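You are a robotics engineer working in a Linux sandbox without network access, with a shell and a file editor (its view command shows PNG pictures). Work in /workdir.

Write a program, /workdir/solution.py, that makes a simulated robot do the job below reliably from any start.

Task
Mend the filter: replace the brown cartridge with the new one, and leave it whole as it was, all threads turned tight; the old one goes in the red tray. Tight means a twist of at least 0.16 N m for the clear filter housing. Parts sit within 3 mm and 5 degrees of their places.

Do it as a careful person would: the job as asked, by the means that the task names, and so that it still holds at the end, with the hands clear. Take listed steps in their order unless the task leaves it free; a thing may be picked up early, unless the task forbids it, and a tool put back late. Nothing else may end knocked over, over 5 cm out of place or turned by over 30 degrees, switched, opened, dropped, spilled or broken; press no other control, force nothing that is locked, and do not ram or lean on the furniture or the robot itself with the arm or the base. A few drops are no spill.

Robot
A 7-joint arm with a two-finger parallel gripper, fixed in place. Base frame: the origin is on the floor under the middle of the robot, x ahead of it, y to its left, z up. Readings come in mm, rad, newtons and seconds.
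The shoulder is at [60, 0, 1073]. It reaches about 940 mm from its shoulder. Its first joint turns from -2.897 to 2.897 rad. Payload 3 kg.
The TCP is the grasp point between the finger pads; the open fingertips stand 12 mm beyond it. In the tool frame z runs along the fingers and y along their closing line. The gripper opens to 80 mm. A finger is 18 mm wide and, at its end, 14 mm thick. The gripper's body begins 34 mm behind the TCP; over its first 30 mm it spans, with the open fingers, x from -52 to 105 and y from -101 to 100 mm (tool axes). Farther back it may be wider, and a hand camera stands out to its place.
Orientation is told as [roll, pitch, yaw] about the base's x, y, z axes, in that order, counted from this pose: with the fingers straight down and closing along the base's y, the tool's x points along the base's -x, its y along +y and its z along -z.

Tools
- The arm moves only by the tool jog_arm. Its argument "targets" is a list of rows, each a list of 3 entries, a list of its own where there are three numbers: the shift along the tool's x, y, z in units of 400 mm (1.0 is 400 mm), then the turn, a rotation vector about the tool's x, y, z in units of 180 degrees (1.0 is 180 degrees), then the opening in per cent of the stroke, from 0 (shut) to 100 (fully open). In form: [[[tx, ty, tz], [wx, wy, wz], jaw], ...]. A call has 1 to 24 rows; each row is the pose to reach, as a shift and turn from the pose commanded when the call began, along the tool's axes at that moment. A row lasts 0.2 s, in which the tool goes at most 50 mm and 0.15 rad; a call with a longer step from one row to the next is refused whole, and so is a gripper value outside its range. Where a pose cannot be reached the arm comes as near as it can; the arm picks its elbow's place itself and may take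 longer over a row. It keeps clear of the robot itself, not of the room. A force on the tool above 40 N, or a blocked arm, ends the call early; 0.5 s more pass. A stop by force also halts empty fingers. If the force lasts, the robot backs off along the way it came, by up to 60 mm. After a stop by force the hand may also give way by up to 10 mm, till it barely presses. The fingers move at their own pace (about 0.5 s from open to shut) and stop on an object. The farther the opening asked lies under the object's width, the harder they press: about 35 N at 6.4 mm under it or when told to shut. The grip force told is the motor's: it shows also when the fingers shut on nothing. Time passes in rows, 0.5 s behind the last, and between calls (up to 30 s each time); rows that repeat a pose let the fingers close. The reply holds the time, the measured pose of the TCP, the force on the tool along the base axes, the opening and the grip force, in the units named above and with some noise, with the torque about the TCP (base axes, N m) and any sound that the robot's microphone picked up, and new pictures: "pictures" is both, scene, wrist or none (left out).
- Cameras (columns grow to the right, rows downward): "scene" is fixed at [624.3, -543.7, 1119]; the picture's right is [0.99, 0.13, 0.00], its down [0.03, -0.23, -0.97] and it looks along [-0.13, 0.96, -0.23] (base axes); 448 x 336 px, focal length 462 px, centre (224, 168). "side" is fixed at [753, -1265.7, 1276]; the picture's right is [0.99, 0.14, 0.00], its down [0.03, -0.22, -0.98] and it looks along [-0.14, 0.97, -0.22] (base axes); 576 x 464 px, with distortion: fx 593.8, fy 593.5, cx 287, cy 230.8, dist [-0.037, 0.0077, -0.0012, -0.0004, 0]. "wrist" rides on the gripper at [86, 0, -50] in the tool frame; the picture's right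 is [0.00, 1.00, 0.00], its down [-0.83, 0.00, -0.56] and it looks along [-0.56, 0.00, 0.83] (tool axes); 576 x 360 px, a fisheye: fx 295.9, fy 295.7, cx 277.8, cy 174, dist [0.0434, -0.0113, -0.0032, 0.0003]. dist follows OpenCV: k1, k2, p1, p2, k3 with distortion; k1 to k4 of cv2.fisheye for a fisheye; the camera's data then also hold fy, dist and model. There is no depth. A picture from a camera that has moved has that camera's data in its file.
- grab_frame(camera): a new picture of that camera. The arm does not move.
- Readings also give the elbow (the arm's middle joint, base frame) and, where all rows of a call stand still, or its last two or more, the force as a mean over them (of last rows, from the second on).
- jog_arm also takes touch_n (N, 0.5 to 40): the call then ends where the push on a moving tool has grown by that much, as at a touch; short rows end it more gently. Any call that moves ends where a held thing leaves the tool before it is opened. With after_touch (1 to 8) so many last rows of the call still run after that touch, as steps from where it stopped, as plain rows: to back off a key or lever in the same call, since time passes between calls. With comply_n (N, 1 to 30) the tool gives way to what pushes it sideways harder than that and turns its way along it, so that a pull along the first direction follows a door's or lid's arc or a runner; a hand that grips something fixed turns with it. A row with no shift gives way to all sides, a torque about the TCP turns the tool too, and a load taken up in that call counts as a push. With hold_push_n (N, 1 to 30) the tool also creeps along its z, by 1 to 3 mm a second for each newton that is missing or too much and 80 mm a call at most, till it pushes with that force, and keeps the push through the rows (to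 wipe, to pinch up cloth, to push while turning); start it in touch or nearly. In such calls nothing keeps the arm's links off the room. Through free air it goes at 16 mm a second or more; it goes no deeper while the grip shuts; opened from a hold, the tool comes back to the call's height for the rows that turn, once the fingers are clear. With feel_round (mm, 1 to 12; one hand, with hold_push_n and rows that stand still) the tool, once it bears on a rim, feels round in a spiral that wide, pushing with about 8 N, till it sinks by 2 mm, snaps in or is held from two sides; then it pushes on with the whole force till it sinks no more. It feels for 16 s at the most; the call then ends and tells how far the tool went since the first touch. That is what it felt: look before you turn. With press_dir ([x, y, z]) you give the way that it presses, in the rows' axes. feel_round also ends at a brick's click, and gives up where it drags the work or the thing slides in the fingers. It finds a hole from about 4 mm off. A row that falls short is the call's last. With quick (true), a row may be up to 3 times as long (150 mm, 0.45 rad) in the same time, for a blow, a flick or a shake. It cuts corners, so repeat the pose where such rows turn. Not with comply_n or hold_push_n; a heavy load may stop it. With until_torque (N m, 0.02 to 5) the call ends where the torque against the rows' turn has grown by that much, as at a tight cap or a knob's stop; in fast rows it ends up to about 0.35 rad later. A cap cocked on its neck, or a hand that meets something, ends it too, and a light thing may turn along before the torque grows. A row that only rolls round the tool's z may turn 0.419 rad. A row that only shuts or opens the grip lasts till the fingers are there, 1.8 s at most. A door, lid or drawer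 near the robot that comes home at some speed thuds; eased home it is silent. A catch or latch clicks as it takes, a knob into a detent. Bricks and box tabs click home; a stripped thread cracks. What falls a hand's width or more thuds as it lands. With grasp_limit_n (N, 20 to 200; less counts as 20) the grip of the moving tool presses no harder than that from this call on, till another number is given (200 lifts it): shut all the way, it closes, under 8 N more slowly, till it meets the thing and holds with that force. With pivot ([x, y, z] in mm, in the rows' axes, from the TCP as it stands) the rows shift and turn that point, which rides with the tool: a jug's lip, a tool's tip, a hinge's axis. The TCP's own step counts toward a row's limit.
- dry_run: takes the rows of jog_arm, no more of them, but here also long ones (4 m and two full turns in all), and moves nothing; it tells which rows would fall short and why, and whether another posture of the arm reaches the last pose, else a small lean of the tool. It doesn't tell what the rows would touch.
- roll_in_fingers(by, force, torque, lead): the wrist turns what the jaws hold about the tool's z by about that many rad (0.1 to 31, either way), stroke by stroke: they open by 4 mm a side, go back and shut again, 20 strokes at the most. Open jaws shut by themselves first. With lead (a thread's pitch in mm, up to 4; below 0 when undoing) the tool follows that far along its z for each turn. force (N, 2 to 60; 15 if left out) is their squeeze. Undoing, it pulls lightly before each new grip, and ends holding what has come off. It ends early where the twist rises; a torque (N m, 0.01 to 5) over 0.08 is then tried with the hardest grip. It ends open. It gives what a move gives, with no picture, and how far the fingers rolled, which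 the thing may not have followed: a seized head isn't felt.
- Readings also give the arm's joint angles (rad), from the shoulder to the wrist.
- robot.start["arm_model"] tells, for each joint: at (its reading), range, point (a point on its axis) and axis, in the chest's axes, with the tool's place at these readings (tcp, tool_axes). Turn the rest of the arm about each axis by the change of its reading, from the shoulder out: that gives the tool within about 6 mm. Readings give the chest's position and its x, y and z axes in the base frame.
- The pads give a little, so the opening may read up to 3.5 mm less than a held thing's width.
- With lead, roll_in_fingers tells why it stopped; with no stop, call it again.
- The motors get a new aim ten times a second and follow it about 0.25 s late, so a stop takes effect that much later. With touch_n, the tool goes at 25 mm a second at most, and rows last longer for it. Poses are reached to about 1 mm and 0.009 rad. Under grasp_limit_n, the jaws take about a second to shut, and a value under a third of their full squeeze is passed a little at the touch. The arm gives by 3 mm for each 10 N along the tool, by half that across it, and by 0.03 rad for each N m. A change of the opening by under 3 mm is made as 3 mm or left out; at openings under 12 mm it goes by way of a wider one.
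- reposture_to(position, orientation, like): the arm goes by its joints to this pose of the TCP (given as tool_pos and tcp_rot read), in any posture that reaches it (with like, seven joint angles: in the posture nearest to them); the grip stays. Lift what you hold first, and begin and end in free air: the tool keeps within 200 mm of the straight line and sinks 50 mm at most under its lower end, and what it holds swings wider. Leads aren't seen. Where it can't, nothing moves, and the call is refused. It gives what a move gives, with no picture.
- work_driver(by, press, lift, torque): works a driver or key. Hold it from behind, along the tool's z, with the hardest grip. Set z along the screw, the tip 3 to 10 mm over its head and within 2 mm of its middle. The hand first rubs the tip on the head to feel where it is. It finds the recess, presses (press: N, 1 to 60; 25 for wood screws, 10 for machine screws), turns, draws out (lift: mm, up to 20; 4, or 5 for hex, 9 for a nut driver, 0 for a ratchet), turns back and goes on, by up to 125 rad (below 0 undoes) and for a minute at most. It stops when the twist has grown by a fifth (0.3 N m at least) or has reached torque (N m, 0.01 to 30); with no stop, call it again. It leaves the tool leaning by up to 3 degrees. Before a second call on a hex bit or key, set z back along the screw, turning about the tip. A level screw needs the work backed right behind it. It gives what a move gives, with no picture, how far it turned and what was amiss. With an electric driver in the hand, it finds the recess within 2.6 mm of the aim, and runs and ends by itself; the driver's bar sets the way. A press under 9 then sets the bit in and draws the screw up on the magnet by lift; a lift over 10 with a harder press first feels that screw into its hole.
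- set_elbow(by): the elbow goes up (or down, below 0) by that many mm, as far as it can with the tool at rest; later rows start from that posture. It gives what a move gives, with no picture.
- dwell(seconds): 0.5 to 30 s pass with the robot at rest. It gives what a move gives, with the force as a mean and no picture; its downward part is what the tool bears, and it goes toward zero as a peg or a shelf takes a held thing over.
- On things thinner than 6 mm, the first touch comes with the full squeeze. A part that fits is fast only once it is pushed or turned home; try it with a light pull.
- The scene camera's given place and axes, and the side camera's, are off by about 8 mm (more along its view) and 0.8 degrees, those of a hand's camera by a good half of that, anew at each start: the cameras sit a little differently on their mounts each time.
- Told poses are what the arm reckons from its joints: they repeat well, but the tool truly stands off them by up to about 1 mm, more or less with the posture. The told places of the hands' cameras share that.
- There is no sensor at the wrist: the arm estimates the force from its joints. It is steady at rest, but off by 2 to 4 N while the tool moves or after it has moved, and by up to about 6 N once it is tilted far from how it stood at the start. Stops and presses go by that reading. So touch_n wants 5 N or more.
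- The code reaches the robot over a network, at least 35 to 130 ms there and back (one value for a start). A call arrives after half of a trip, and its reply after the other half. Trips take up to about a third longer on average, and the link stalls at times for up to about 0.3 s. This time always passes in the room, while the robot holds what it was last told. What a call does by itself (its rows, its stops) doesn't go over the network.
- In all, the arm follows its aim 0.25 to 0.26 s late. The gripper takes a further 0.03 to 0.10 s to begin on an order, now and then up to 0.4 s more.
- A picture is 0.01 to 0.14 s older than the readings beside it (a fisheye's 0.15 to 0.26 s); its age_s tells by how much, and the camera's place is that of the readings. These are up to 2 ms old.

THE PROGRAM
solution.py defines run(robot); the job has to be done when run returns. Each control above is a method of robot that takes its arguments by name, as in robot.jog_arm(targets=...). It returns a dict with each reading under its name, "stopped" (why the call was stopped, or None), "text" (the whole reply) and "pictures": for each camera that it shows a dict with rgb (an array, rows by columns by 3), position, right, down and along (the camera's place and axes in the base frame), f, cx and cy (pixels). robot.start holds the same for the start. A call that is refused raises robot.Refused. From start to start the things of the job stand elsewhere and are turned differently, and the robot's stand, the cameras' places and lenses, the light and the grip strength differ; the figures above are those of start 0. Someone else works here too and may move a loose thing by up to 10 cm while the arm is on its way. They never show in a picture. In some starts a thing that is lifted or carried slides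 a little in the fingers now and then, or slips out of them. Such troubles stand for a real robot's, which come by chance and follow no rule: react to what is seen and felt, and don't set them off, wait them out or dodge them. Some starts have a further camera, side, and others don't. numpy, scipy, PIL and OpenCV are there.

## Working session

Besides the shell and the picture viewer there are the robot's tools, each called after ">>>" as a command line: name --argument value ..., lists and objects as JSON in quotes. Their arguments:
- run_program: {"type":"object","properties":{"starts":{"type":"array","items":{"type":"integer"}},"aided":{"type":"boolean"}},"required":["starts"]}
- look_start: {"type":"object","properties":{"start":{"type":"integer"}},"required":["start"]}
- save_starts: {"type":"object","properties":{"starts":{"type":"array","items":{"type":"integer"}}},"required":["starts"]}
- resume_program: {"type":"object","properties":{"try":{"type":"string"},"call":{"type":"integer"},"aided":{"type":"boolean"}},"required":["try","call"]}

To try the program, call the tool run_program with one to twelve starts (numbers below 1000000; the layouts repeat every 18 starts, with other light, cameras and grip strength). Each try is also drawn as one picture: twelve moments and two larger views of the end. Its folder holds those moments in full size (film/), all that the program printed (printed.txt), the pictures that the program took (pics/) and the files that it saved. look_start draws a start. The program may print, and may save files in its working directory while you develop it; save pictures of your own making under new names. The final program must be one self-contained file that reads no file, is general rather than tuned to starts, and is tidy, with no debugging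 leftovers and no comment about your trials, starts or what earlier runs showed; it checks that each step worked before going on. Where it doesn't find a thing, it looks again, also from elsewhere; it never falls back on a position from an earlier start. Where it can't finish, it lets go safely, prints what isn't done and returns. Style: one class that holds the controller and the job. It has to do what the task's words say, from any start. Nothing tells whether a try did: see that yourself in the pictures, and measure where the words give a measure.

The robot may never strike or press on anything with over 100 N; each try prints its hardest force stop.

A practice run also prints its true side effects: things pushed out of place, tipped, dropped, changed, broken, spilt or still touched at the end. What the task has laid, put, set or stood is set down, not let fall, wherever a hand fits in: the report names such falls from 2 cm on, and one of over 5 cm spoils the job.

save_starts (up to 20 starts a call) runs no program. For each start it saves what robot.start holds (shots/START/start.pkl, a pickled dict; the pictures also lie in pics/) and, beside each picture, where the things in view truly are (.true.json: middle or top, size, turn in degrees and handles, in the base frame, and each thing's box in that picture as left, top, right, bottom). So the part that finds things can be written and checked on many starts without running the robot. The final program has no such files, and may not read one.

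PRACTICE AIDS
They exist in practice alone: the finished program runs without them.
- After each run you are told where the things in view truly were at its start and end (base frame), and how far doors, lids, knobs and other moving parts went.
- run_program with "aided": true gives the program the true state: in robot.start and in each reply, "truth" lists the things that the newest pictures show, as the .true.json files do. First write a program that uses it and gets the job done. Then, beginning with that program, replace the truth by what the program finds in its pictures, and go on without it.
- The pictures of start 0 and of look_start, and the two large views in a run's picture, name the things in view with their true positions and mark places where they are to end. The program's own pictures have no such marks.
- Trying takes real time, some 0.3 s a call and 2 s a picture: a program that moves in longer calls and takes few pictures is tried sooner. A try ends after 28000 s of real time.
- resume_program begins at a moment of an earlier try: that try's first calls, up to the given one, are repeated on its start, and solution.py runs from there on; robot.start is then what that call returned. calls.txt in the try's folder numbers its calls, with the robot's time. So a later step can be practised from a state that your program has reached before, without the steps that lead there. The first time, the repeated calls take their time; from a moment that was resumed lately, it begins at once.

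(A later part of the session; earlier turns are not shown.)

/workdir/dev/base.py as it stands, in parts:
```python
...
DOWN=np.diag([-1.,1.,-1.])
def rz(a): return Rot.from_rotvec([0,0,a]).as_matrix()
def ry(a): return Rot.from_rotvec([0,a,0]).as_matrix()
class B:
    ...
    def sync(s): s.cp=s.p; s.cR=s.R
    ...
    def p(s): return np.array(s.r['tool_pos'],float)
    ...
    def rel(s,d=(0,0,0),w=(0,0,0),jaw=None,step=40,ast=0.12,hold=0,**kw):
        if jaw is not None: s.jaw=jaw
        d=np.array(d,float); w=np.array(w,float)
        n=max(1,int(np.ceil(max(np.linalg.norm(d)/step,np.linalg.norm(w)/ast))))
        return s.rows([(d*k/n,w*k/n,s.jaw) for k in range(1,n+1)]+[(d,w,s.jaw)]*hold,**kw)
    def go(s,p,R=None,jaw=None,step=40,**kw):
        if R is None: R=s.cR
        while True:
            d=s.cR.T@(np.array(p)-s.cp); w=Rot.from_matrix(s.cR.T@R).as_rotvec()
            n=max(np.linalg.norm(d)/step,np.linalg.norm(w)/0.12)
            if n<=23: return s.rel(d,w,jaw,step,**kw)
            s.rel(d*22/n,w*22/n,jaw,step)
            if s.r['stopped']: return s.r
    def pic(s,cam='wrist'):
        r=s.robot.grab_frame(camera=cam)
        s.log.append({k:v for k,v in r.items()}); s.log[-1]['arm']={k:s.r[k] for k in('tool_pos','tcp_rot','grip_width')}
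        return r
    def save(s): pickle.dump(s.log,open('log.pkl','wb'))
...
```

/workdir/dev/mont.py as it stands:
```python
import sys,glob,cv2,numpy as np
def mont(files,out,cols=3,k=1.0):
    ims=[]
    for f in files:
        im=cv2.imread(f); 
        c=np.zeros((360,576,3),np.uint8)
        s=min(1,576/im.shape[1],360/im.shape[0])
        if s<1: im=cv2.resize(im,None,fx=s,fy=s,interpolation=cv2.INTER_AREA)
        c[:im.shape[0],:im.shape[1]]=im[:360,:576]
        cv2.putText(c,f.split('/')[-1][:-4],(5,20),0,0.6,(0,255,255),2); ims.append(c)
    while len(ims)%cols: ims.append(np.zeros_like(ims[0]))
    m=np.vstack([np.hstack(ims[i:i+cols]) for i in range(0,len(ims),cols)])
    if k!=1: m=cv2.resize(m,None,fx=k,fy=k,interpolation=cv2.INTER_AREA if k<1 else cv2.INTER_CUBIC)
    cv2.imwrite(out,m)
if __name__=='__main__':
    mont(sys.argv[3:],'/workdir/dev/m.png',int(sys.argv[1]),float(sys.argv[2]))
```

```bash
cd /workdir; d=$(ls -d runs/* | tail -1); echo $d; cut -c1-170 $d/printed.txt | grep -v "mean force\|joints allow" | head -44
```

```text
runs/015_start13
    Tz [-0.02, -0.03, -0.03, -0.02, -0.02, -0.02, -0.02, -0.03] [0.38, -1.02, -1.98] [0.0, 0.002, -2.455] [646.9, 470.0, 899.8]
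down t 109.5 p [647.3, 469.8, 894.4] rot [-0.004, 0.0, -2.456] F [-1.1, 1.0, -1.0] T [-0.01, 0.01, -0.12] w 57.2 32.5 q7 -2.911 stop stopped in row 10: the force on the t
     [('clear', [647.0, 470.0, 839.0], 47.0, 0), ('filte', [659.0, 464.0, 771.0], -45.0, 0)]
turn t 113.8 p [647.1, 469.9, 891.9] rot [-0.002, 0.0, -1.071] F [-0.3, -0.4, -0.2] T [0.09, 0.05, 0.01] w 57.2 32.6 q7 1.667 stop None
     [('clear', [647.0, 470.0, 836.0], 127.0, 0), ('filte', [659.0, 464.0, 771.0], -45.0, 0)]
    Tz [0.0, 0.01] [-0.05, -0.33, -0.25] [-0.002, 0.0, -1.07] [647.1, 469.9, 891.9]
back t 120.5 p [646.6, 469.6, 891.8] rot [0.007, 0.002, -2.452] F [-0.2, -1.9, -0.4] T [0.11, 0.02, -0.04] w 72.4 0.0 q7 -2.901 stop None
grip t 121.9 p [647.0, 469.3, 891.9] rot [0.007, 0.002, -2.454] F [0.6, -5.0, -1.5] T [0.19, 0.03, -0.04] w 57.8 33.4 q7 -2.899 stop None
turn t 126.1 p [647.2, 469.4, 889.4] rot [0.006, 0.0, -1.075] F [0.0, -0.8, -2.0] T [0.11, -0.28, -0.1] w 57.8 33.6 q7 1.676 stop None
     [('clear', [647.0, 470.0, 834.0], -154.0, 0), ('filte', [659.0, 464.0, 771.0], -45.0, 0)]
    Tz [-0.08, -0.08] [1.16, -0.67, -1.75] [0.005, 0.0, -1.074] [647.1, 469.4, 889.4]
back t 132.8 p [646.6, 469.6, 889.3] rot [0.002, -0.002, -2.45] F [-2.1, -0.8, 0.0] T [0.12, -0.16, -0.07] w 71.8 0.0 q7 -2.911 stop None
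grip t 134.2 p [646.8, 469.5, 889.2] rot [0.002, -0.002, -2.452] F [-1.9, 0.0, 0.0] T [0.07, -0.13, -0.08] w 57.0 33.3 q7 -2.909 stop None
turn t 138.4 p [647.2, 469.7, 886.8] rot [0.001, 0.0, -1.077] F [-0.1, 1.1, -0.5] T [-0.14, 0.1, -0.06] w 57.0 33.5 q7 1.669 stop None
     [('clear', [646.0, 470.0, 832.0], -75.0, 0), ('filte', [659.0, 464.0, 771.0], -45.0, 0)]
    Tz [-0.06, -0.06] [-0.01, 1.44, -0.58] [0.002, 0.0, -1.075] [647.2, 469.7, 886.8]
back t 145.0 p [646.4, 469.4, 887.5] rot [0.004, 0.002, -2.452] F [-1.3, 0.2, -1.2] T [-0.1, -0.03, -0.04] w 72.1 0.0 q7 -2.899 stop None
grip t 146.3 p [646.4, 469.3, 887.5] rot [0.004, 0.002, -2.454] F [-1.3, -2.3, -1.1] T [-0.09, -0.03, -0.05] w 57.8 32.6 q7 -2.899 stop None
turn t 147.9 p [646.3, 469.5, 887.3] rot [0.003, 0.002, -2.805] F [1.0, -0.5, 0.4] T [0.11, 0.14, -0.08] w 57.8 33.3 q7 -2.569 stop None
     [('clear', [646.0, 470.0, 831.0], -95.0, 0), ('filte', [659.0, 465.0, 771.0], -45.0, 0)]
    Tz [-0.08, -0.08, -0.08] [0.9, -0.25, 0.36] [0.003, 0.002, -2.803] [646.3, 469.5, 887.3]
turn t 152.8 p [646.3, 469.7, 887.1] rot [0.003, 0.0, 3.129] F [-1.4, 0.6, -0.6] T [0.01, -0.03, -0.1] w 57.8 32.9 q7 -2.241 stop None
     [('clear', [646.0, 470.0, 831.0], -115.0, 0), ('filte', [659.0, 465.0, 771.0], -45.0, 0)]
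    Tz [-0.1, -0.09, -0.09] [-1.19, 0.4, -0.65] [0.003, 0.002, 3.129] [646.3, 469.7, 887.1]
turn t 157.7 p [646.3, 469.9, 887.0] rot [0.004, 0.0, 2.781] F [0.4, 0.2, -0.6] T [0.08, 0.11, -0.14] w 57.8 33.2 q7 -1.915 stop None
     [('clear', [646.0, 470.0, 831.0], -135.0, 0), ('filte', [659.0, 464.0, 771.0], -45.0, 0)]
    Tz [-0.14, -0.14, -0.13] [0.37, 0.03, -0.58] [0.004, 0.0, 2.781] [646.4, 469.9, 887.0]
turn t 162.5 p [646.5, 470.2, 886.9] rot [0.005, 0.0, 2.429] F [-0.4, 0.1, -0.1] T [0.0, -0.06, -0.09] w 57.8 33.1 q7 -1.587 stop None
     [('clear', [646.0, 470.0, 831.0], -155.0, 0), ('filte', [659.0, 464.0, 771.0], -45.0, 0)]
    Tz [-0.09, -0.07, -0.07] [-0.51, 0.38, -0.13] [0.003, 0.0, 2.431] [646.5, 470.1, 886.9]
turn t 167.4 p [646.7, 470.3, 886.7] rot [0.006, 0.002, 2.081] F [1.3, 0.9, -0.3] T [-0.12, -0.03, -0.09] w 57.8 32.8 q7 -1.262 stop None
     [('clear', [646.0, 470.0, 831.0], -175.0, 0), ('filte', [659.0, 464.0, 771.0], -45.0, 0)]
    Tz [-0.09, -0.08, -0.08] [1.18, 1.03, -0.24] [0.006, 0.002, 2.081] [646.7, 470.3, 886.7]
turn t 172.3 p [646.8, 470.4, 886.5] rot [0.005, 0.002, 1.73] F [0.6, 1.6, -1.4] T [-0.04, 0.04, -0.08] w 57.8 33.3 q7 -0.935 stop None
     [('clear', [646.0, 470.0, 831.0], 165.0, 0), ('filte', [659.0, 464.0, 771.0], -45.0, 0)]
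    Tz [-0.08, -0.07, -0.06] [0.45, 1.31, -1.45] [0.005, 0.002, 1.732] [646.8, 470.3, 886.5]
turn t 177.2 p [647.0, 470.3, 886.4] rot [0.003, 0.002, 1.381] F [-0.9, -0.1, -0.1] T [0.04, -0.07, -0.21] w 57.8 33.2 q7 -0.613 stop None
     [('clear', [646.0, 470.0, 830.0], 145.0, 0), ('filte', [659.0, 464.0, 771.0], -45.0, 0)]
    Tz [-0.2, -0.2, -0.19] [-1.0, -0.43, 0.02] [0.003, 0.002, 1.382] [647.0, 470.3, 886.4]
turn t 182.1 p [647.2, 470.3, 886.2] rot [0.004, 0.003, 1.033] F [0.2, 1.3, 1.2] T [0.06, 0.23, -0.13] w 57.8 33.0 q7 -0.288 stop None
     [('clear', [646.0, 470.0, 830.0], 125.0, 0), ('filte', [659.0, 464.0, 771.0], -45.0, 0)]
    Tz [-0.13, -0.13, -0.12] [0.17, 1.49, 1.55] [0.004, 0.003, 1.033] [647.1, 470.3, 886.2]
turn t 187.0 p [647.1, 470.1, 886.0] rot [0.002, 0.004, 0.679] F [2.3, 0.1, 1.8] T [0.25, 0.06, -0.01] w 57.8 33.0 q7 0.042 stop None
     [('clear', [646.0, 470.0, 830.0], 104.0, 0), ('filte', [658.0, 464.0, 771.0], -45.0, 0)]
```

```bash
cd /workdir; tail -2 runs/015_start13/calls.txt; cat > dev/e12.py <<'EOF'
def run(robot):
    b=B(robot); b.jaw=0
    T=lambda r=None:[(t['name'][:5],t['centre'],t['yaw']) for t in (r or b.pic())['truth'] if 'centre' in t and ('hous' in t['name'] or 'foot' in t['name'])]
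    def S(tag): print(tag,b.r['tcp_rot'][2],b.r['ft_torque'][2],b.r['contact_force'],b.r.get('heard'),(b.r['stopped'] or '')[:90],T())
    S('start')
    for thr,ast in ((0.15,0.3),(0.2,0.1),(0.3,0.05),(0.3,0.03)):
        b.rel(w=(0,0,-1.0),ast=0.3,hold=1); S('back')
        if ast<0.06: b.rel(w=(0,0,0.5),ast=0.3)
        b.rel(w=(0,0,1.15 if ast>0.06 else 0.68),ast=ast,until_torque=thr); S('until %s %s'%(thr,ast))
        b.sync(); b.go(b.p,rz(-0.263)@DOWN,hold=1); S('home')
    for k in range(10):
        b.rel(w=(0,0,0.08),ast=0.04,hold=1); S('more')
    b.rel(jaw=100,hold=2); S('open')
    b.save()
EOF
cat dev/base.py dev/e12.py > solution.py
```

```text
128 211.9 s dwell
129 213.0 s dwell
```

>>> resume_program --try "015_start13" --call 125 --aided true

```text
start 13: the program ran to its end; ended at 249 s after 49 calls; force stops 0; side effects: none; picture: runs/016_start13/film.png
truly, at the start (base frame, mm): new cartridge middle [359.0, 557.0, 750.0], turned 128.0 degrees; clear filter housing middle [647.0, 470.0, 830.0], turned -45.0 degrees; brown cartridge middle [647.0, 470.0, 823.0], turned -45.0 degrees; red tray top [792.0, 332.0, 742.0], turned -45.0 degrees
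truly, at the end (base frame, mm): new cartridge middle [359.0, 557.0, 750.0], turned 128.0 degrees; clear filter housing middle [646.0, 471.0, 830.0], turned 21.0 degrees; brown cartridge middle [646.0, 471.0, 823.0], turned -72.0 degrees; red tray top [791.0, 332.0, 742.0], turned -45.0 degrees; filter foot middle [654.0, 460.0, 771.0], turned -72.0 degrees; blue filter mat middle [650.0, 474.0, 734.0], turned -45.0 degrees; red tray middle [791.0, 332.0, 753.0], turned -45.0 degrees; tap filter leaflet middle [831.0, 698.0, 863.0], turned -46.0 degrees; level float middle [686.0, 608.0, 500.0], turned -45.0 degrees; blue filler stopper middle [785.0, 509.0, 470.0], turned 135.0 degrees
as [('clear', [646.0, 470.0, 830.0], 54.0), ('filte', [658.0, 464.0, 771.0], -46.0)]
home -0.248 0.26 [0.3, -0.1, 0.3] None  [('clear', [646.0, 470.0, 830.0], 52.0), ('filte', [658.0, 464.0, 771.0], -46.0)]
back 0.749 -0.05 [-0.4, 2.8, -2.0] None  [('clear', [646.0, 470.0, 830.0], 109.0), ('filte', [658.0, 464.0, 771.0], -46.0)]
until 0.3 0.05 -0.005 -0.08 [-1.4, -0.2, -0.5] None stopped in row 6: the torque grew by the amount asked; the commanded pose is now the measu [('clear', [646.0, 470.0, 830.0], 66.0), ('filte', [658.0, 464.0, 771.0], -46.0)]
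home -0.253 0.16 [0.1, -0.8, -0.4] None  [('clear', [646.0, 470.0, 830.0], 52.0), ('filte', [658.0, 464.0, 771.0], -46.0)]
back 0.738 -0.04 [-0.6, -0.9, -1.5] None  [('clear', [646.0, 470.0, 830.0], 109.0), ('filte', [658.0, 464.0, 771.0], -46.0)]
until 0.3 0.03 -0.225 -0.13 [0.2, -0.5, -1.5] None stopped in row 17: the torque grew by the amount asked; the commanded pose is now the meas [('clear', [646.0, 470.0, 830.0], 53.0), ('filte', [658.0, 464.0, 771.0], -46.0)]
home -0.253 0.17 [-1.4, -1.8, -0.1] None  [('clear', [646.0, 470.0, 830.0], 52.0), ('filte', [658.0, 464.0, 771.0], -46.0)]
more -0.33 0.23 [-0.3, -0.9, 1.2] None  [('clear', [646.0, 470.0, 830.0], 47.0), ('filte', [658.0, 464.0, 771.0], -46.0)]
more -0.394 0.87 [-0.6, 1.5, 0.4] None  [('clear', [646.0, 471.0, 830.0], 44.0), ('filte', [658.0, 464.0, 771.0], -48.0)]
more -0.469 0.88 [-0.8, 1.4, -2.3] None  [('clear', [646.0, 471.0, 830.0], 40.0), ('filte', [657.0, 463.0, 771.0], -52.0)]
more -0.553 0.94 [-1.8, -0.1, -1.7] None  [('clear', [645.0, 471.0, 830.0], 37.0), ('filte', [656.0, 463.0, 771.0], -55.0)]
more -0.629 0.8 [0.9, 0.5, -1.2] None  [('clear', [646.0, 470.0, 830.0], 34.0), ('filte', [657.0, 462.0, 771.0], -58.0)]
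more -0.722 0.5 [-1.1, -1.2, 0.5] None  [('clear', [646.0, 471.0, 830.0], 33.0), ('filte', [656.0, 462.0, 771.0], -59.0)]
more -0.796 0.59 [0.5, -0.6, 0.9] None  [('clear', [646.0, 471.0, 830.0], 33.0), ('filte', [656.0, 462.0, 771.0], -59.0)]
more -0.871 0.93 [0.0, -1.0, -0.1] None  [('clear', [646.0, 471.0, 830.0], 29.0), ('filte', [655.0, 462.0, 771.0], -63.0)]
more -0.953 0.8 [1.2, 0.5, -1.0] None  [('clear', [646.0, 471.0, 830.0], 25.0), ('filte', [655.0, 461.0, 771.0], -67.0)]
more -1.034 0.89 [-1.2, -0.5, -2.2] None  [('clear', [646.0, 471.0, 830.0], 21.0), ('filte', [654.0, 460.0, 771.0], -72.0)]
open -1.061 -0.04 [-1.6, 0.5, -3.0] None  [('clear', [646.0, 471.0, 830.0], 21.0), ('filte', [654.0, 460.0, 771.0], -72.0)]
```

```bash
cd /workdir; d=$(ls -d runs/* | tail -1); echo $d; cut -c1-250 $d/printed.txt | head -14
```

```text
runs/016_start13
start -0.263 0.28 [-1.0, -0.9, 2.0] None  [('clear', [646.0, 470.0, 830.0], 50.0), ('filte', [658.0, 465.0, 771.0], -45.0)]
back 0.724 0.02 [2.3, 0.8, 1.5] None  [('clear', [646.0, 470.0, 830.0], 107.0), ('filte', [658.0, 465.0, 771.0], -45.0)]
until 0.15 0.3 -0.152 -0.02 [0.4, 0.8, 0.7] None stopped in row 4: the torque grew by the amount asked; the commanded pose is now the measu [('clear', [646.0, 470.0, 830.0], 58.0), ('filte', [658.0, 464.0, 771.0], -46.0)]
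home -0.255 0.22 [-0.5, -0.7, 0.6] None  [('clear', [646.0, 470.0, 830.0], 52.0), ('filte', [658.0, 464.0, 771.0], -46.0)]
back 0.743 0.0 [-1.8, 2.3, -1.5] None  [('clear', [646.0, 470.0, 830.0], 109.0), ('filte', [658.0, 464.0, 771.0], -46.0)]
until 0.2 0.1 -0.213 -0.26 [-0.4, 0.8, -0.8] None stopped in row 12: the torque grew by the amount asked; the commanded pose is now the meas [('clear', [646.0, 470.0, 830.0], 54.0), ('filte', [658.0, 464.0, 771.0], -46.0)]
home -0.248 0.26 [0.3, -0.1, 0.3] None  [('clear', [646.0, 470.0, 830.0], 52.0), ('filte', [658.0, 464.0, 771.0], -46.0)]
back 0.749 -0.05 [-0.4, 2.8, -2.0] None  [('clear', [646.0, 470.0, 830.0], 109.0), ('filte', [658.0, 464.0, 771.0], -46.0)]
until 0.3 0.05 -0.005 -0.08 [-1.4, -0.2, -0.5] None stopped in row 6: the torque grew by the amount asked; the commanded pose is now the measu [('clear', [646.0, 470.0, 830.0], 66.0), ('filte', [658.0, 464.0, 771.0], -46.0)]
home -0.253 0.16 [0.1, -0.8, -0.4] None  [('clear', [646.0, 470.0, 830.0], 52.0), ('filte', [658.0, 464.0, 771.0], -46.0)]
back 0.738 -0.04 [-0.6, -0.9, -1.5] None  [('clear', [646.0, 470.0, 830.0], 109.0), ('filte', [658.0, 464.0, 771.0], -46.0)]
until 0.3 0.03 -0.225 -0.13 [0.2, -0.5, -1.5] None stopped in row 17: the torque grew by the amount asked; the commanded pose is now the meas [('clear', [646.0, 470.0, 830.0], 53.0), ('filte', [658.0, 464.0, 771.0], -46.0)]
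home -0.253 0.17 [-1.4, -1.8, -0.1] None  [('clear', [646.0, 470.0, 830.0], 52.0), ('filte', [658.0, 464.0, 771.0], -46.0)]
more -0.33 0.23 [-0.3, -0.9, 1.2] None  [('clear', [646.0, 470.0, 830.0], 47.0), ('filte', [658.0, 464.0, 771.0], -46.0)]
```

```bash
cd /workdir; cat > dev/cam.py <<'EOF'
import numpy as np, cv2, pickle
from scipy.spatial.transform import Rotation as Rot
class Cam:
    def __init__(s,p,m=np.zeros(6)):
        s.p=p; s.rgb=p['rgb']; A=np.array([p['right'],p['down'],p['along']],float).T
        s.pos=np.array(p['position'],float)+A@m[:3]; s.A=A@Rot.from_rotvec(m[3:]).as_matrix()
    def proj(s,P):
        q=(np.asarray(P,float)-s.pos)@s.A; p=s.p
        r=np.hypot(q[...,0],q[...,1])+1e-9
        if p.get('model')=='fisheye':
            t=np.arctan2(r,q[...,2]); k=p['dist']; t2=t*t
            g=t*(1+t2*(k[0]+t2*(k[1]+t2*(k[2]+t2*k[3]))))/r
        else: g=1/q[...,2]
        return np.stack([p['f']*g*q[...,0]+p['cx']-.5,p.get('fy',p['f'])*g*q[...,1]+p['cy']-.5],-1)
def circle(c,r,z,n=120):
    a=np.linspace(0,2*np.pi,n,endpoint=False)
    return np.stack([c[0]+r*np.cos(a),c[1]+r*np.sin(a),np.full(n,z)],-1)
def load(run):
    L=pickle.load(open(f'/workdir/runs/{run}/log.pkl','rb'))
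    return L
EOF
python3 - <<'EOF'
import sys; sys.path.insert(0,'/workdir/dev')
from cam import *
L=load('008_start0')
for i,l in enumerate(L): print(i,list(l['pictures']),l['arm'])
def z(l,x0,y0,x1,y1,k,g=0.6):
    im=list(l['pictures'].values())[0]['rgb'][y0:y1,x0:x1,::-1]
    im=(255*(im/255.)**g).astype(np.uint8)
    return cv2.resize(im,None,fx=k,fy=k,interpolation=cv2.INTER_CUBIC)
L2=load('009_start0')
a=np.hstack([z(L[0],180,60,400,360,2.5),z(L2[1],180,60,400,360,2.5),z(L[10],180,60,400,360,2.5)])
cv2.imwrite('/workdir/dev/c.png',a)
EOF
```

```text
0 ['wrist'] {'tool_pos': [378.2, 526.5, 1040.5], 'tcp_rot': [0.0, 0.0, 0.777], 'grip_width': 57.9}
1 ['wrist'] {'tool_pos': [378.2, 526.0, 943.7], 'tcp_rot': [0.0, -0.002, 0.777], 'grip_width': 80.1}
2 ['wrist'] {'tool_pos': [541.5, 364.4, 950.6], 'tcp_rot': [-0.005, 0.004, 0.787], 'grip_width': 80.1}
3 ['wrist'] {'tool_pos': [540.9, 363.3, 862.3], 'tcp_rot': [0.002, -0.002, 0.787], 'grip_width': 80.1}
4 ['wrist'] {'tool_pos': [540.8, 363.6, 927.8], 'tcp_rot': [0.002, -0.002, 0.787], 'grip_width': 39.9}
5 ['scene'] {'tool_pos': [540.8, 363.6, 927.8], 'tcp_rot': [0.002, -0.002, 0.787], 'grip_width': 39.9}
6 ['wrist'] {'tool_pos': [685.5, 227.3, 929.8], 'tcp_rot': [-0.002, 0.002, 0.787], 'grip_width': 39.9}
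7 ['wrist'] {'tool_pos': [686.0, 226.4, 932.1], 'tcp_rot': [0.0, 0.002, 0.787], 'grip_width': 80.1}
8 ['wrist'] {'tool_pos': [541.2, 363.3, 949.7], 'tcp_rot': [0.005, -0.002, 0.782], 'grip_width': 80.1}
9 ['wrist'] {'tool_pos': [561.4, 384.3, 840.2], 'tcp_rot': [0.003, -0.002, 0.782], 'grip_width': 80.1}
10 ['wrist'] {'tool_pos': [521.0, 343.8, 830.0], 'tcp_rot': [-0.004, 0.003, 0.791], 'grip_width': 80.1}
11 ['scene'] {'tool_pos': [521.0, 343.8, 830.0], 'tcp_rot': [-0.004, 0.003, 0.791], 'grip_width': 80.1}
```

View /workdir/dev/c.png

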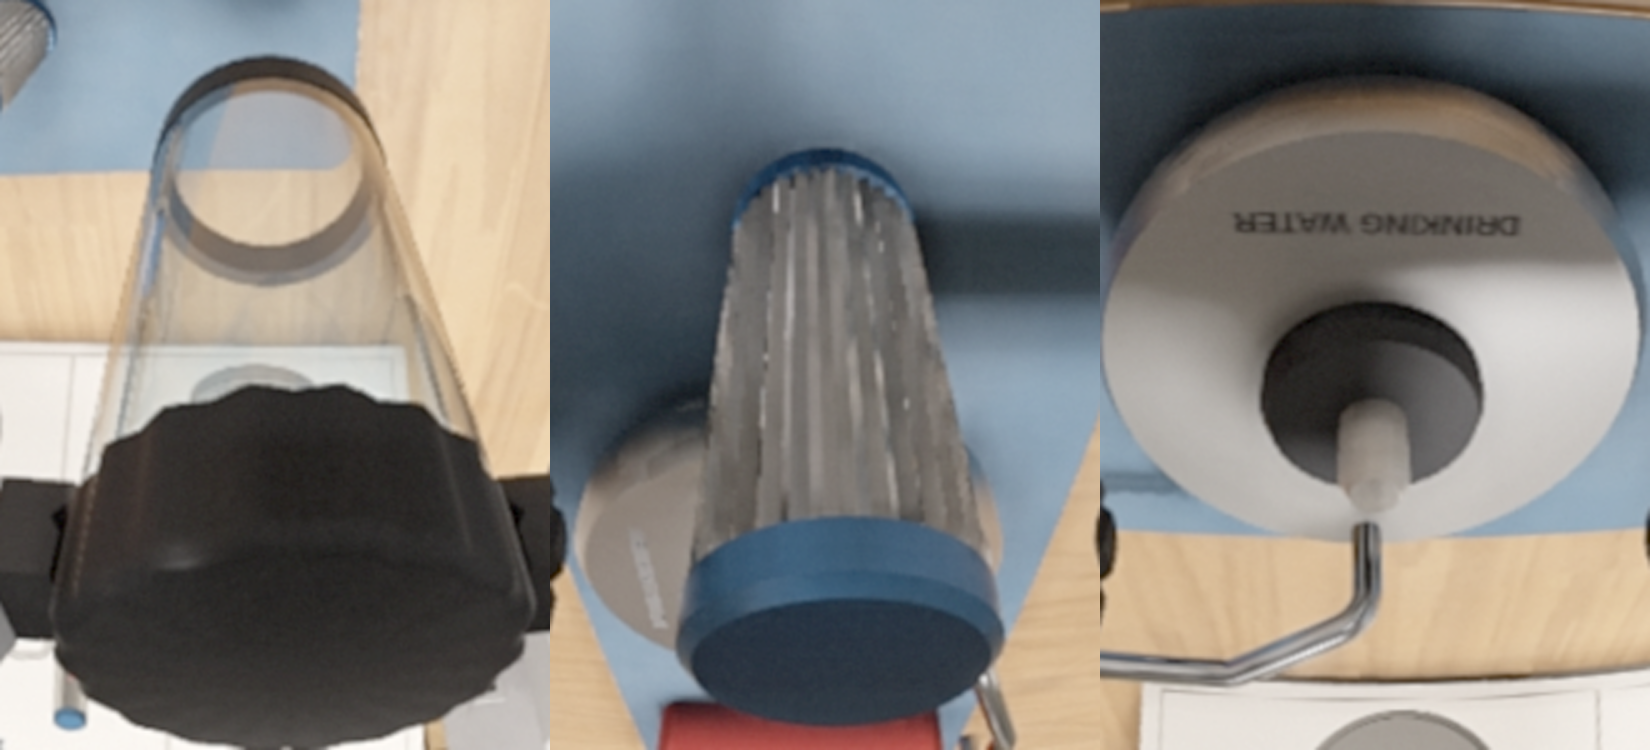

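```bash
cd /workdir; cat > dev/e13.py <<'EOF'
def frame(h,t): return rz(h)@ry(-t)@DOWN
def reach(p,R):
    S=np.array([60,0,1073.]); z=R[:,2]; a=S-p; a=a-z*(a@z)
    return np.linalg.norm(p-207*z+88*a/np.linalg.norm(a)-S)
def run(robot):
    b=B(robot)
    T=None
    for t in robot.start['truth']:
        if 'hous' in t['name']: T=t
    H=np.array(T['centre'],float); a=np.radians(T['yaw']); u=np.array([np.cos(a),np.sin(a),0]); v=np.array([-u[1],u[0],0]); h0=a+np.pi/2
    H[2]=738
    def look(tg,rng,h,lean):
        for k in range(12):
            f=np.array([np.cos(h),np.sin(h),0]); d=np.sin(lean)*f-np.cos(lean)*np.array([0,0,1.])
            R=frame(h,lean-0.42); p=tg-rng*d-R@[86,0,-50]
            if reach(p,R)<695: break
            az=np.arctan2(tg[1],tg[0]-60); tg=tg-15*np.array([np.cos(az),np.sin(az),0])
        b.go(p,R,hold=1,step=45)
        if np.linalg.norm(b.p-p)>6: print('short',k,p,b.r['stopped']); b.sync()
        return b.pic()
    for du,dh in ((100,0.35),(-60,0),(-200,-0.35)):
        r=look(H+u*du*0.5-v*30,480,h0+dh*1.5,0.35)
    for dh in (-1.5,0,1.5):
        r=look(H+[0,0,110],230,h0+dh,0.42)
    C=[t for t in robot.start['truth']+r['truth'] if 'new' in t['name']][-1]
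    C=np.array(C['centre'],float)
    r=look(C,300,np.arctan2(C[1],C[0]-60),0.45)
    b.log.insert(0,robot.start)
    b.save()
EOF
cat dev/base.py dev/e13.py > solution.py
```

```text
(no output)
```

>>> run_program --starts '[1,2,3,4,5,6,7,8,9,10,13,14]' --aided true

```text
start 1: the program ran to its end; ended at 20 s after 14 calls; force stops 0; side effects: none; picture: runs/017_start1/film.png
truly, at the start (base frame, mm): new cartridge middle [586.0, 578.0, 789.0], turned -11.0 degrees; clear filter housing middle [682.0, 435.0, 830.0], turned -45.0 degrees; brown cartridge middle [682.0, 435.0, 823.0], turned -45.0 degrees; red tray top [827.0, 297.0, 742.0], turned -45.0 degrees; filter foot middle [695.0, 429.0, 771.0], turned -45.0 degrees; blue filter mat middle [686.0, 438.0, 734.0], turned -45.0 degrees
truly, at the end (base frame, mm): new cartridge middle [586.0, 578.0, 789.0], turned -11.0 degrees; clear filter housing middle [682.0, 435.0, 830.0], turned -45.0 degrees; brown cartridge middle [682.0, 435.0, 823.0], turned -45.0 degrees; red tray top [827.0, 297.0, 742.0], turned -45.0 degrees; filter foot middle [695.0, 429.0, 771.0], turned -45.0 degrees; blue filter mat middle [686.0, 438.0, 734.0], turned -45.0 degrees; tap filter leaflet middle [823.0, 710.0, 863.0], turned -40.0 degrees

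start 2: the program ran to its end; ended at 20 s after 14 calls; force stops 0; side effects: none; picture: runs/017_start2/film.png
truly, at the start (base frame, mm): new cartridge middle [470.0, 681.0, 789.0], turned -107.0 degrees; clear filter housing middle [576.0, 470.0, 830.0], turned -45.0 degrees; brown cartridge middle [576.0, 470.0, 823.0], turned -45.0 degrees; red tray top [721.0, 332.0, 742.0], turned -45.0 degrees
truly, at the end (base frame, mm): new cartridge middle [470.0, 681.0, 789.0], turned -107.0 degrees; clear filter housing middle [576.0, 470.0, 830.0], turned -45.0 degrees; brown cartridge middle [576.0, 470.0, 823.0], turned -45.0 degrees; red tray top [721.0, 332.0, 742.0], turned -45.0 degrees; tap filter leaflet middle [691.0, 761.0, 863.0], turned -49.0 degrees; filter foot middle [588.0, 464.0, 771.0], turned -45.0 degrees; blue filter mat middle [580.0, 474.0, 734.0], turned -45.0 degrees; pizza roll middle [408.0, 814.0, 613.0], turned 135.0 degrees; platter middle [470.0, 817.0, 603.0], turned -45.0 degrees

start 3: the program ran to its end; ended at 20 s after 14 calls; force stops 0; side effects: none; picture: runs/017_start3/film.png
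truly, at the start (base frame, mm): new cartridge middle [504.0, 514.0, 789.0], turned 59.0 degrees; clear filter housing middle [612.0, 435.0, 830.0], turned -45.0 degrees; brown cartridge middle [612.0, 435.0, 823.0], turned -45.0 degrees; red tray top [757.0, 297.0, 742.0], turned -45.0 degrees
truly, at the end (base frame, mm): new cartridge middle [504.0, 514.0, 789.0], turned 59.0 degrees; clear filter housing middle [612.0, 435.0, 830.0], turned -45.0 degrees; brown cartridge middle [612.0, 435.0, 823.0], turned -45.0 degrees; red tray top [757.0, 297.0, 742.0], turned -45.0 degrees; filter foot middle [624.0, 429.0, 771.0], turned -45.0 degrees; blue filter mat middle [615.0, 438.0, 734.0], turned -45.0 degrees; red tray middle [757.0, 297.0, 753.0], turned -45.0 degrees

start 4: the program ran to its end; ended at 19 s after 14 calls; force stops 0; side effects: none; picture: runs/017_start4/film.png
truly, at the start (base frame, mm): new cartridge middle [383.0, 599.0, 789.0], turned 90.0 degrees; clear filter housing middle [470.0, 435.0, 830.0], turned -45.0 degrees; brown cartridge middle [470.0, 435.0, 823.0], turned -45.0 degrees; red tray top [615.0, 297.0, 742.0], turned -45.0 degrees
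truly, at the end (base frame, mm): new cartridge middle [383.0, 599.0, 789.0], turned 90.0 degrees; clear filter housing middle [470.0, 435.0, 830.0], turned -45.0 degrees; brown cartridge middle [470.0, 435.0, 823.0], turned -45.0 degrees; red tray top [615.0, 297.0, 742.0], turned -45.0 degrees; filter foot middle [482.0, 429.0, 771.0], turned -45.0 degrees; blue filter mat middle [474.0, 438.0, 734.0], turned -45.0 degrees; tap filter leaflet middle [601.0, 754.0, 863.0], turned -35.0 degrees

start 5: the program ran to its end; ended at 20 s after 14 calls; force stops 0; side effects: none; picture: runs/017_start5/film.png
truly, at the start (base frame, mm): new cartridge middle [381.0, 586.0, 789.0], turned -99.0 degrees; clear filter housing middle [541.0, 435.0, 830.0], turned -45.0 degrees; brown cartridge middle [541.0, 435.0, 823.0], turned -45.0 degrees; red tray top [686.0, 297.0, 742.0], turned -45.0 degrees; filter foot middle [553.0, 429.0, 771.0], turned -45.0 degrees; blue filter mat middle [544.0, 438.0, 734.0], turned -45.0 degrees
truly, at the end (base frame, mm): new cartridge middle [381.0, 586.0, 789.0], turned -99.0 degrees; clear filter housing middle [541.0, 435.0, 830.0], turned -45.0 degrees; brown cartridge middle [541.0, 435.0, 823.0], turned -45.0 degrees; red tray top [686.0, 297.0, 742.0], turned -45.0 degrees; filter foot middle [553.0, 429.0, 771.0], turned -45.0 degrees; blue filter mat middle [544.0, 438.0, 734.0], turned -45.0 degrees; tap filter leaflet middle [690.0, 592.0, 863.0], turned -43.0 degrees

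start 6: the program ran to its end; ended at 19 s after 14 calls; force stops 0; side effects: none; picture: runs/017_start6/film.png
truly, at the start (base frame, mm): new cartridge middle [240.0, 521.0, 750.0], turned -45.0 degrees; clear filter housing middle [470.0, 506.0, 830.0], turned -45.0 degrees; brown cartridge middle [470.0, 506.0, 823.0], turned -45.0 degrees; red tray top [615.0, 368.0, 742.0], turned -45.0 degrees
truly, at the end (base frame, mm): new cartridge middle [240.0, 521.0, 750.0], turned -45.0 degrees; clear filter housing middle [470.0, 506.0, 830.0], turned -45.0 degrees; brown cartridge middle [470.0, 506.0, 823.0], turned -45.0 degrees; red tray top [615.0, 368.0, 742.0], turned -45.0 degrees; filter foot middle [482.0, 500.0, 771.0], turned -45.0 degrees; blue filter mat middle [474.0, 509.0, 734.0], turned -45.0 degrees

start 7: the program ran to its end; ended at 19 s after 14 calls; force stops 0; side effects: none; picture: runs/017_start7/film.png
truly, at the start (base frame, mm): new cartridge middle [284.0, 556.0, 789.0], turned 140.0 degrees; clear filter housing middle [470.0, 435.0, 830.0], turned -45.0 degrees; brown cartridge middle [470.0, 435.0, 823.0], turned -45.0 degrees; red tray top [615.0, 297.0, 742.0], turned -45.0 degrees
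truly, at the end (base frame, mm): new cartridge middle [284.0, 556.0, 789.0], turned 140.0 degrees; clear filter housing middle [470.0, 435.0, 830.0], turned -45.0 degrees; brown cartridge middle [470.0, 435.0, 823.0], turned -45.0 degrees; red tray top [615.0, 297.0, 742.0], turned -45.0 degrees; filter foot middle [482.0, 429.0, 771.0], turned -45.0 degrees; blue filter mat middle [474.0, 438.0, 734.0], turned -45.0 degrees; tap filter leaflet middle [621.0, 696.0, 863.0], turned -33.0 degrees

start 8: the program ran to its end; ended at 19 s after 14 calls; force stops 0; side effects: none; picture: runs/017_start8/film.png
truly, at the start (base frame, mm): new cartridge middle [514.0, 674.0, 789.0], turned 144.0 degrees; clear filter housing middle [612.0, 506.0, 830.0], turned -45.0 degrees; brown cartridge middle [612.0, 506.0, 823.0], turned -45.0 degrees; red tray top [757.0, 368.0, 742.0], turned -45.0 degrees; filter foot middle [624.0, 500.0, 771.0], turned -45.0 degrees; blue filter mat middle [615.0, 509.0, 734.0], turned -45.0 degrees
truly, at the end (base frame, mm): new cartridge middle [514.0, 674.0, 789.0], turned 144.0 degrees; clear filter housing middle [612.0, 506.0, 830.0], turned -45.0 degrees; brown cartridge middle [612.0, 506.0, 823.0], turned -45.0 degrees; red tray top [757.0, 368.0, 742.0], turned -45.0 degrees; filter foot middle [624.0, 500.0, 771.0], turned -45.0 degrees; blue filter mat middle [615.0, 509.0, 734.0], turned -45.0 degrees; tap filter leaflet middle [750.0, 747.0, 863.0], turned -51.0 degrees

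start 9: the program ran to its end; ended at 20 s after 14 calls; force stops 0; side effects: none; picture: runs/017_start9/film.png
truly, at the start (base frame, mm): new cartridge middle [514.0, 671.0, 750.0], turned -45.0 degrees; clear filter housing middle [506.0, 470.0, 830.0], turned -45.0 degrees; brown cartridge middle [506.0, 470.0, 823.0], turned -45.0 degrees; red tray top [651.0, 332.0, 742.0], turned -45.0 degrees
truly, at the end (base frame, mm): new cartridge middle [514.0, 671.0, 750.0], turned -45.0 degrees; clear filter housing middle [506.0, 470.0, 830.0], turned -45.0 degrees; brown cartridge middle [506.0, 470.0, 823.0], turned -45.0 degrees; red tray top [651.0, 332.0, 742.0], turned -45.0 degrees; filter foot middle [518.0, 464.0, 771.0], turned -45.0 degrees; tap filter leaflet middle [711.0, 732.0, 863.0], turned -39.0 degrees; blue filter mat middle [509.0, 474.0, 734.0], turned -45.0 degrees; red tray middle [651.0, 332.0, 753.0], turned -45.0 degrees

start 10: the program ran to its end; ended at 19 s after 14 calls; force stops 0; side effects: none; picture: runs/017_start10/film.png
truly, at the start (base frame, mm): new cartridge middle [288.0, 578.0, 789.0], turned -26.0 degrees; clear filter housing middle [470.0, 506.0, 830.0], turned -45.0 degrees; brown cartridge middle [470.0, 506.0, 823.0], turned -45.0 degrees; red tray top [615.0, 368.0, 742.0], turned -45.0 degrees; red tray middle [615.0, 368.0, 753.0], turned -45.0 degrees
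truly, at the end (base frame, mm): new cartridge middle [288.0, 578.0, 789.0], turned -26.0 degrees; clear filter housing middle [470.0, 506.0, 830.0], turned -45.0 degrees; brown cartridge middle [470.0, 506.0, 823.0], turned -45.0 degrees; red tray top [615.0, 368.0, 742.0], turned -45.0 degrees; filter foot middle [482.0, 500.0, 771.0], turned -45.0 degrees; blue filter mat middle [474.0, 509.0, 734.0], turned -45.0 degrees; tap filter leaflet middle [601.0, 777.0, 863.0], turned -43.0 degrees

start 13: the program ran to its end; ended at 20 s after 14 calls; force stops 0; side effects: none; picture: runs/017_start13/film.png
truly, at the start (base frame, mm): new cartridge middle [359.0, 557.0, 750.0], turned 128.0 degrees; clear filter housing middle [647.0, 470.0, 830.0], turned -45.0 degrees; brown cartridge middle [647.0, 470.0, 823.0], turned -45.0 degrees; red tray top [792.0, 332.0, 742.0], turned -45.0 degrees
truly, at the end (base frame, mm): new cartridge middle [359.0, 557.0, 750.0], turned 128.0 degrees; clear filter housing middle [647.0, 470.0, 830.0], turned -45.0 degrees; brown cartridge middle [647.0, 470.0, 823.0], turned -45.0 degrees; red tray top [792.0, 332.0, 742.0], turned -45.0 degrees; filter foot middle [659.0, 464.0, 771.0], turned -45.0 degrees; blue filter mat middle [651.0, 474.0, 734.0], turned -45.0 degrees

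start 14: the program ran to its end; ended at 18 s after 14 calls; force stops 0; side effects: none; picture: runs/017_start14/film.png
truly, at the start (base frame, mm): new cartridge middle [548.0, 141.0, 750.0], turned -89.0 degrees; clear filter housing middle [690.0, -75.0, 830.0], turned -90.0 degrees; brown cartridge middle [690.0, -75.0, 823.0], turned -90.0 degrees; red tray top [695.0, -275.0, 742.0], turned -90.0 degrees; filter foot middle [695.0, -87.0, 771.0], turned -90.0 degrees; blue filter mat middle [695.0, -75.0, 734.0], turned -90.0 degrees
truly, at the end (base frame, mm): new cartridge middle [548.0, 141.0, 750.0], turned -89.0 degrees; clear filter housing middle [690.0, -75.0, 830.0], turned -90.0 degrees; brown cartridge middle [690.0, -75.0, 823.0], turned -90.0 degrees; red tray top [695.0, -275.0, 742.0], turned -90.0 degrees; filter foot middle [695.0, -87.0, 771.0], turned -90.0 degrees; blue filter mat middle [695.0, -75.0, 734.0], turned -90.0 degrees
```

```bash
cd /workdir; grep -l short runs/017*/printed.txt; python3 - <<'EOF'
import sys,glob; sys.path.insert(0,'dev')
from mont import mont
fs=[]
for s in (1,2,3,4,5,6,7,8,9,10,13,14):
    f=sorted(glob.glob(f'runs/017_start{s}/pics/*wrist.png')); fs.append(f[2])
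mont(fs,'dev/m.png',3,0.9)
EOF
```

```text
(no output)
```

View /workdir/dev/m.png

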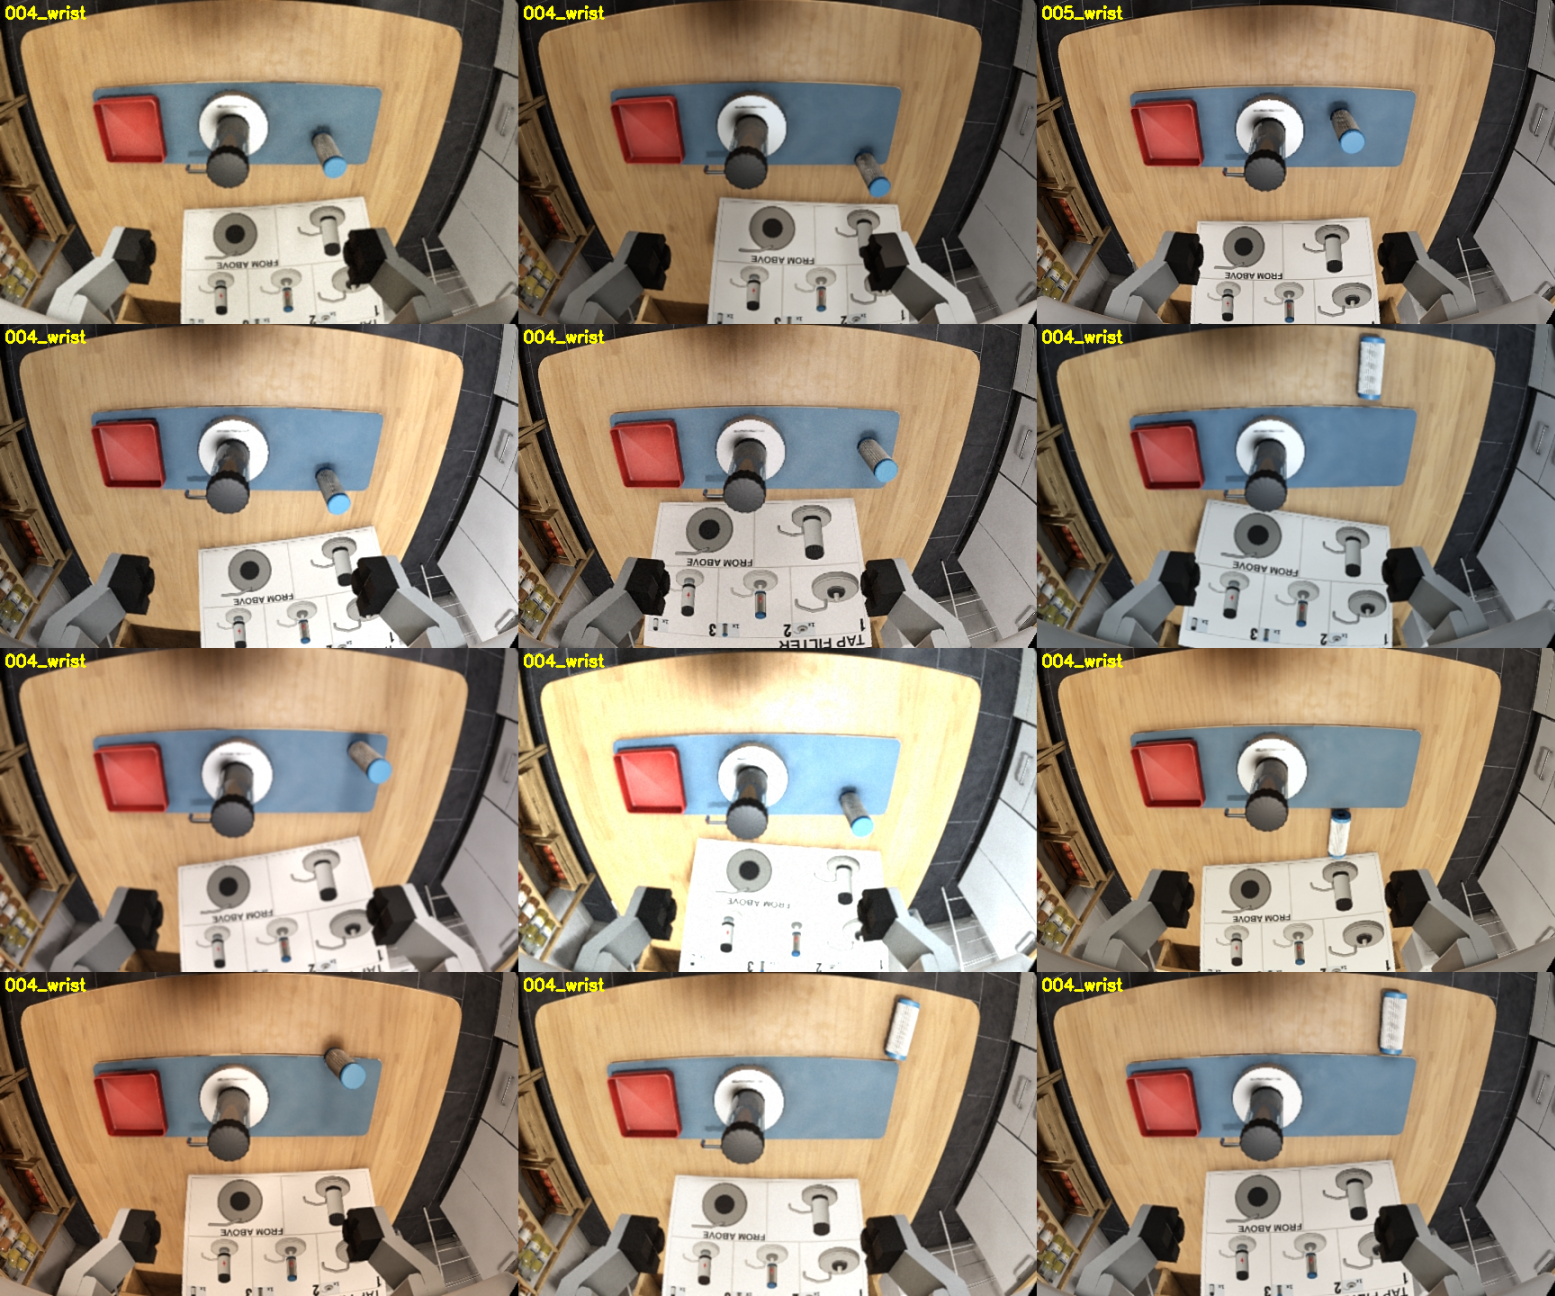

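```bash
cd /workdir; cat > dev/stats.py <<'EOF'
import sys; sys.path.insert(0,'/workdir/dev')
from cam import *
import json
def tr(L,name):
    for l in L[::-1]:
        for t in l['truth']:
            if name in t['name'] and 'centre' in t: return t
for s in (1,2,3,4,5,6,7,8,9,10,13,14):
    L=load(f'017_start{s}')
    H=np.array(tr(L,'hous')['centre']); a=np.radians(tr(L,'hous')['yaw']); u=np.array([np.cos(a),np.sin(a),0]); v=np.array([-u[1],u[0],0]); H[2]=0
    N=tr(L,'new'); C=np.array(N['centre']); Z=np.array([0,0,1.])
    out=[]
    for vi in (2,7):
        c=Cam(L[vi]['pictures']['wrist'])
        def col(P):
            q=np.round(c.proj(P)).astype(int)
            if not(2<q[0]<573 and 2<q[1]<357): return '     -     '
            return '%3d,%3d,%3d'%tuple(np.median(c.rgb[q[1]-1:q[1]+2,q[0]-1:q[0]+2].reshape(-1,3),0))
        if N['tilt']==0:
            n=c.pos-C; n[2]=0; n/=np.linalg.norm(n); cap=C+52*Z; body=C+19*n
        else:
            b=np.radians(N['yaw']-90); ax=np.array([np.cos(b),np.sin(b),0]); cap=C+ax*46+20*Z; body=C+19*Z
        if vi==2: out+=['wood',col(H+u*100-v*130+730*Z),'mat',col(H+u*100-v*40+738*Z),'tray',col(H+u*200+742*Z),'blk',col(H+899*Z)]
        out+=['cap',col(cap),'body',col(body)]
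    print('%2d'%s,*out)
EOF
python3 dev/stats.py; python3 - <<'EOF'
import sys,glob; sys.path.insert(0,'/workdir/dev')
from mont import mont
fs=[]
for s in (8,9,6):
    f=sorted(glob.glob(f'/workdir/runs/017_start{s}/pics/*wrist.png')); fs+=[f[4],f[6],f[7]]
mont(fs,'/workdir/dev/m.png',3,0.9)
EOF
```

```text
 1 wood 202,164,112 mat 116,142,152 tray 218, 90, 75 blk  82, 80, 72 cap 115,177,211 body 136,128,114 cap 122,177,208 body 127,118,102
 2 wood 148,115, 80 mat  75, 94,108 tray 163, 57, 48 blk  56, 55, 53 cap  71,129,168 body  93, 86, 78 cap  84,135,173 body  93, 86, 77
 3 wood 186,151,113 mat 105,128,148 tray 201, 79, 70 blk  76, 75, 76 cap 126,179,216 body  80, 72, 62 cap 110,158,191 body  71, 65, 58
 4 wood 181,149,113 mat 104,131,152 tray 197, 83, 75 blk  90, 91, 94 cap 135,212,255 body 102,102,101 cap 164,237,253 body 162,163,158
 5 wood 189,153,114 mat 111,131,150 tray 208, 90, 81 blk  84, 80, 81 cap 120,178,211 body 124,119,111 cap 151,203,233 body 167,159,146
 6 wood 167,143,110 mat  93,125,153 tray 181, 74, 70 blk  68, 75, 80 cap  98,151,197 body 218,228,233 cap 101,148,185 body 199,208,212
 7 wood 193,153,116 mat 109,129,152 tray 226, 96, 87 blk  85, 82, 85 cap 132,194,235 body 140,125,114 cap 136,187,223 body 173,159,150
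 8 wood 255,248,192 mat 169,220,253 tray 254,146,133 blk 140,149,155 cap 177,255,255 body 122,131,132 cap 168,254,254 body  89, 93, 92
 9 wood 209,171,121 mat 116,137,148 tray 225,110, 94 blk  85, 79, 73 cap 210,204,190 body 228,225,212 cap 144,134,118 body 208,202,187
10 wood 186,137, 91 mat 109,121,130 tray 201, 71, 58 blk  82, 74, 67 cap 130,174,198 body 126, 99, 77 cap 132,175,196 body 150,123,101
13 wood 222,185,137 mat 142,165,179 tray 233,105, 88 blk 120,113,107 cap 240,255,255 body 255,255,254 cap 248,254,255 body 255,255,254
14 wood 197,162,121 mat 114,139,158 tray 214, 90, 79 blk  89, 89, 89 cap 130,168,191 body 238,234,229 cap  73,127,165 body 193,189,183
```

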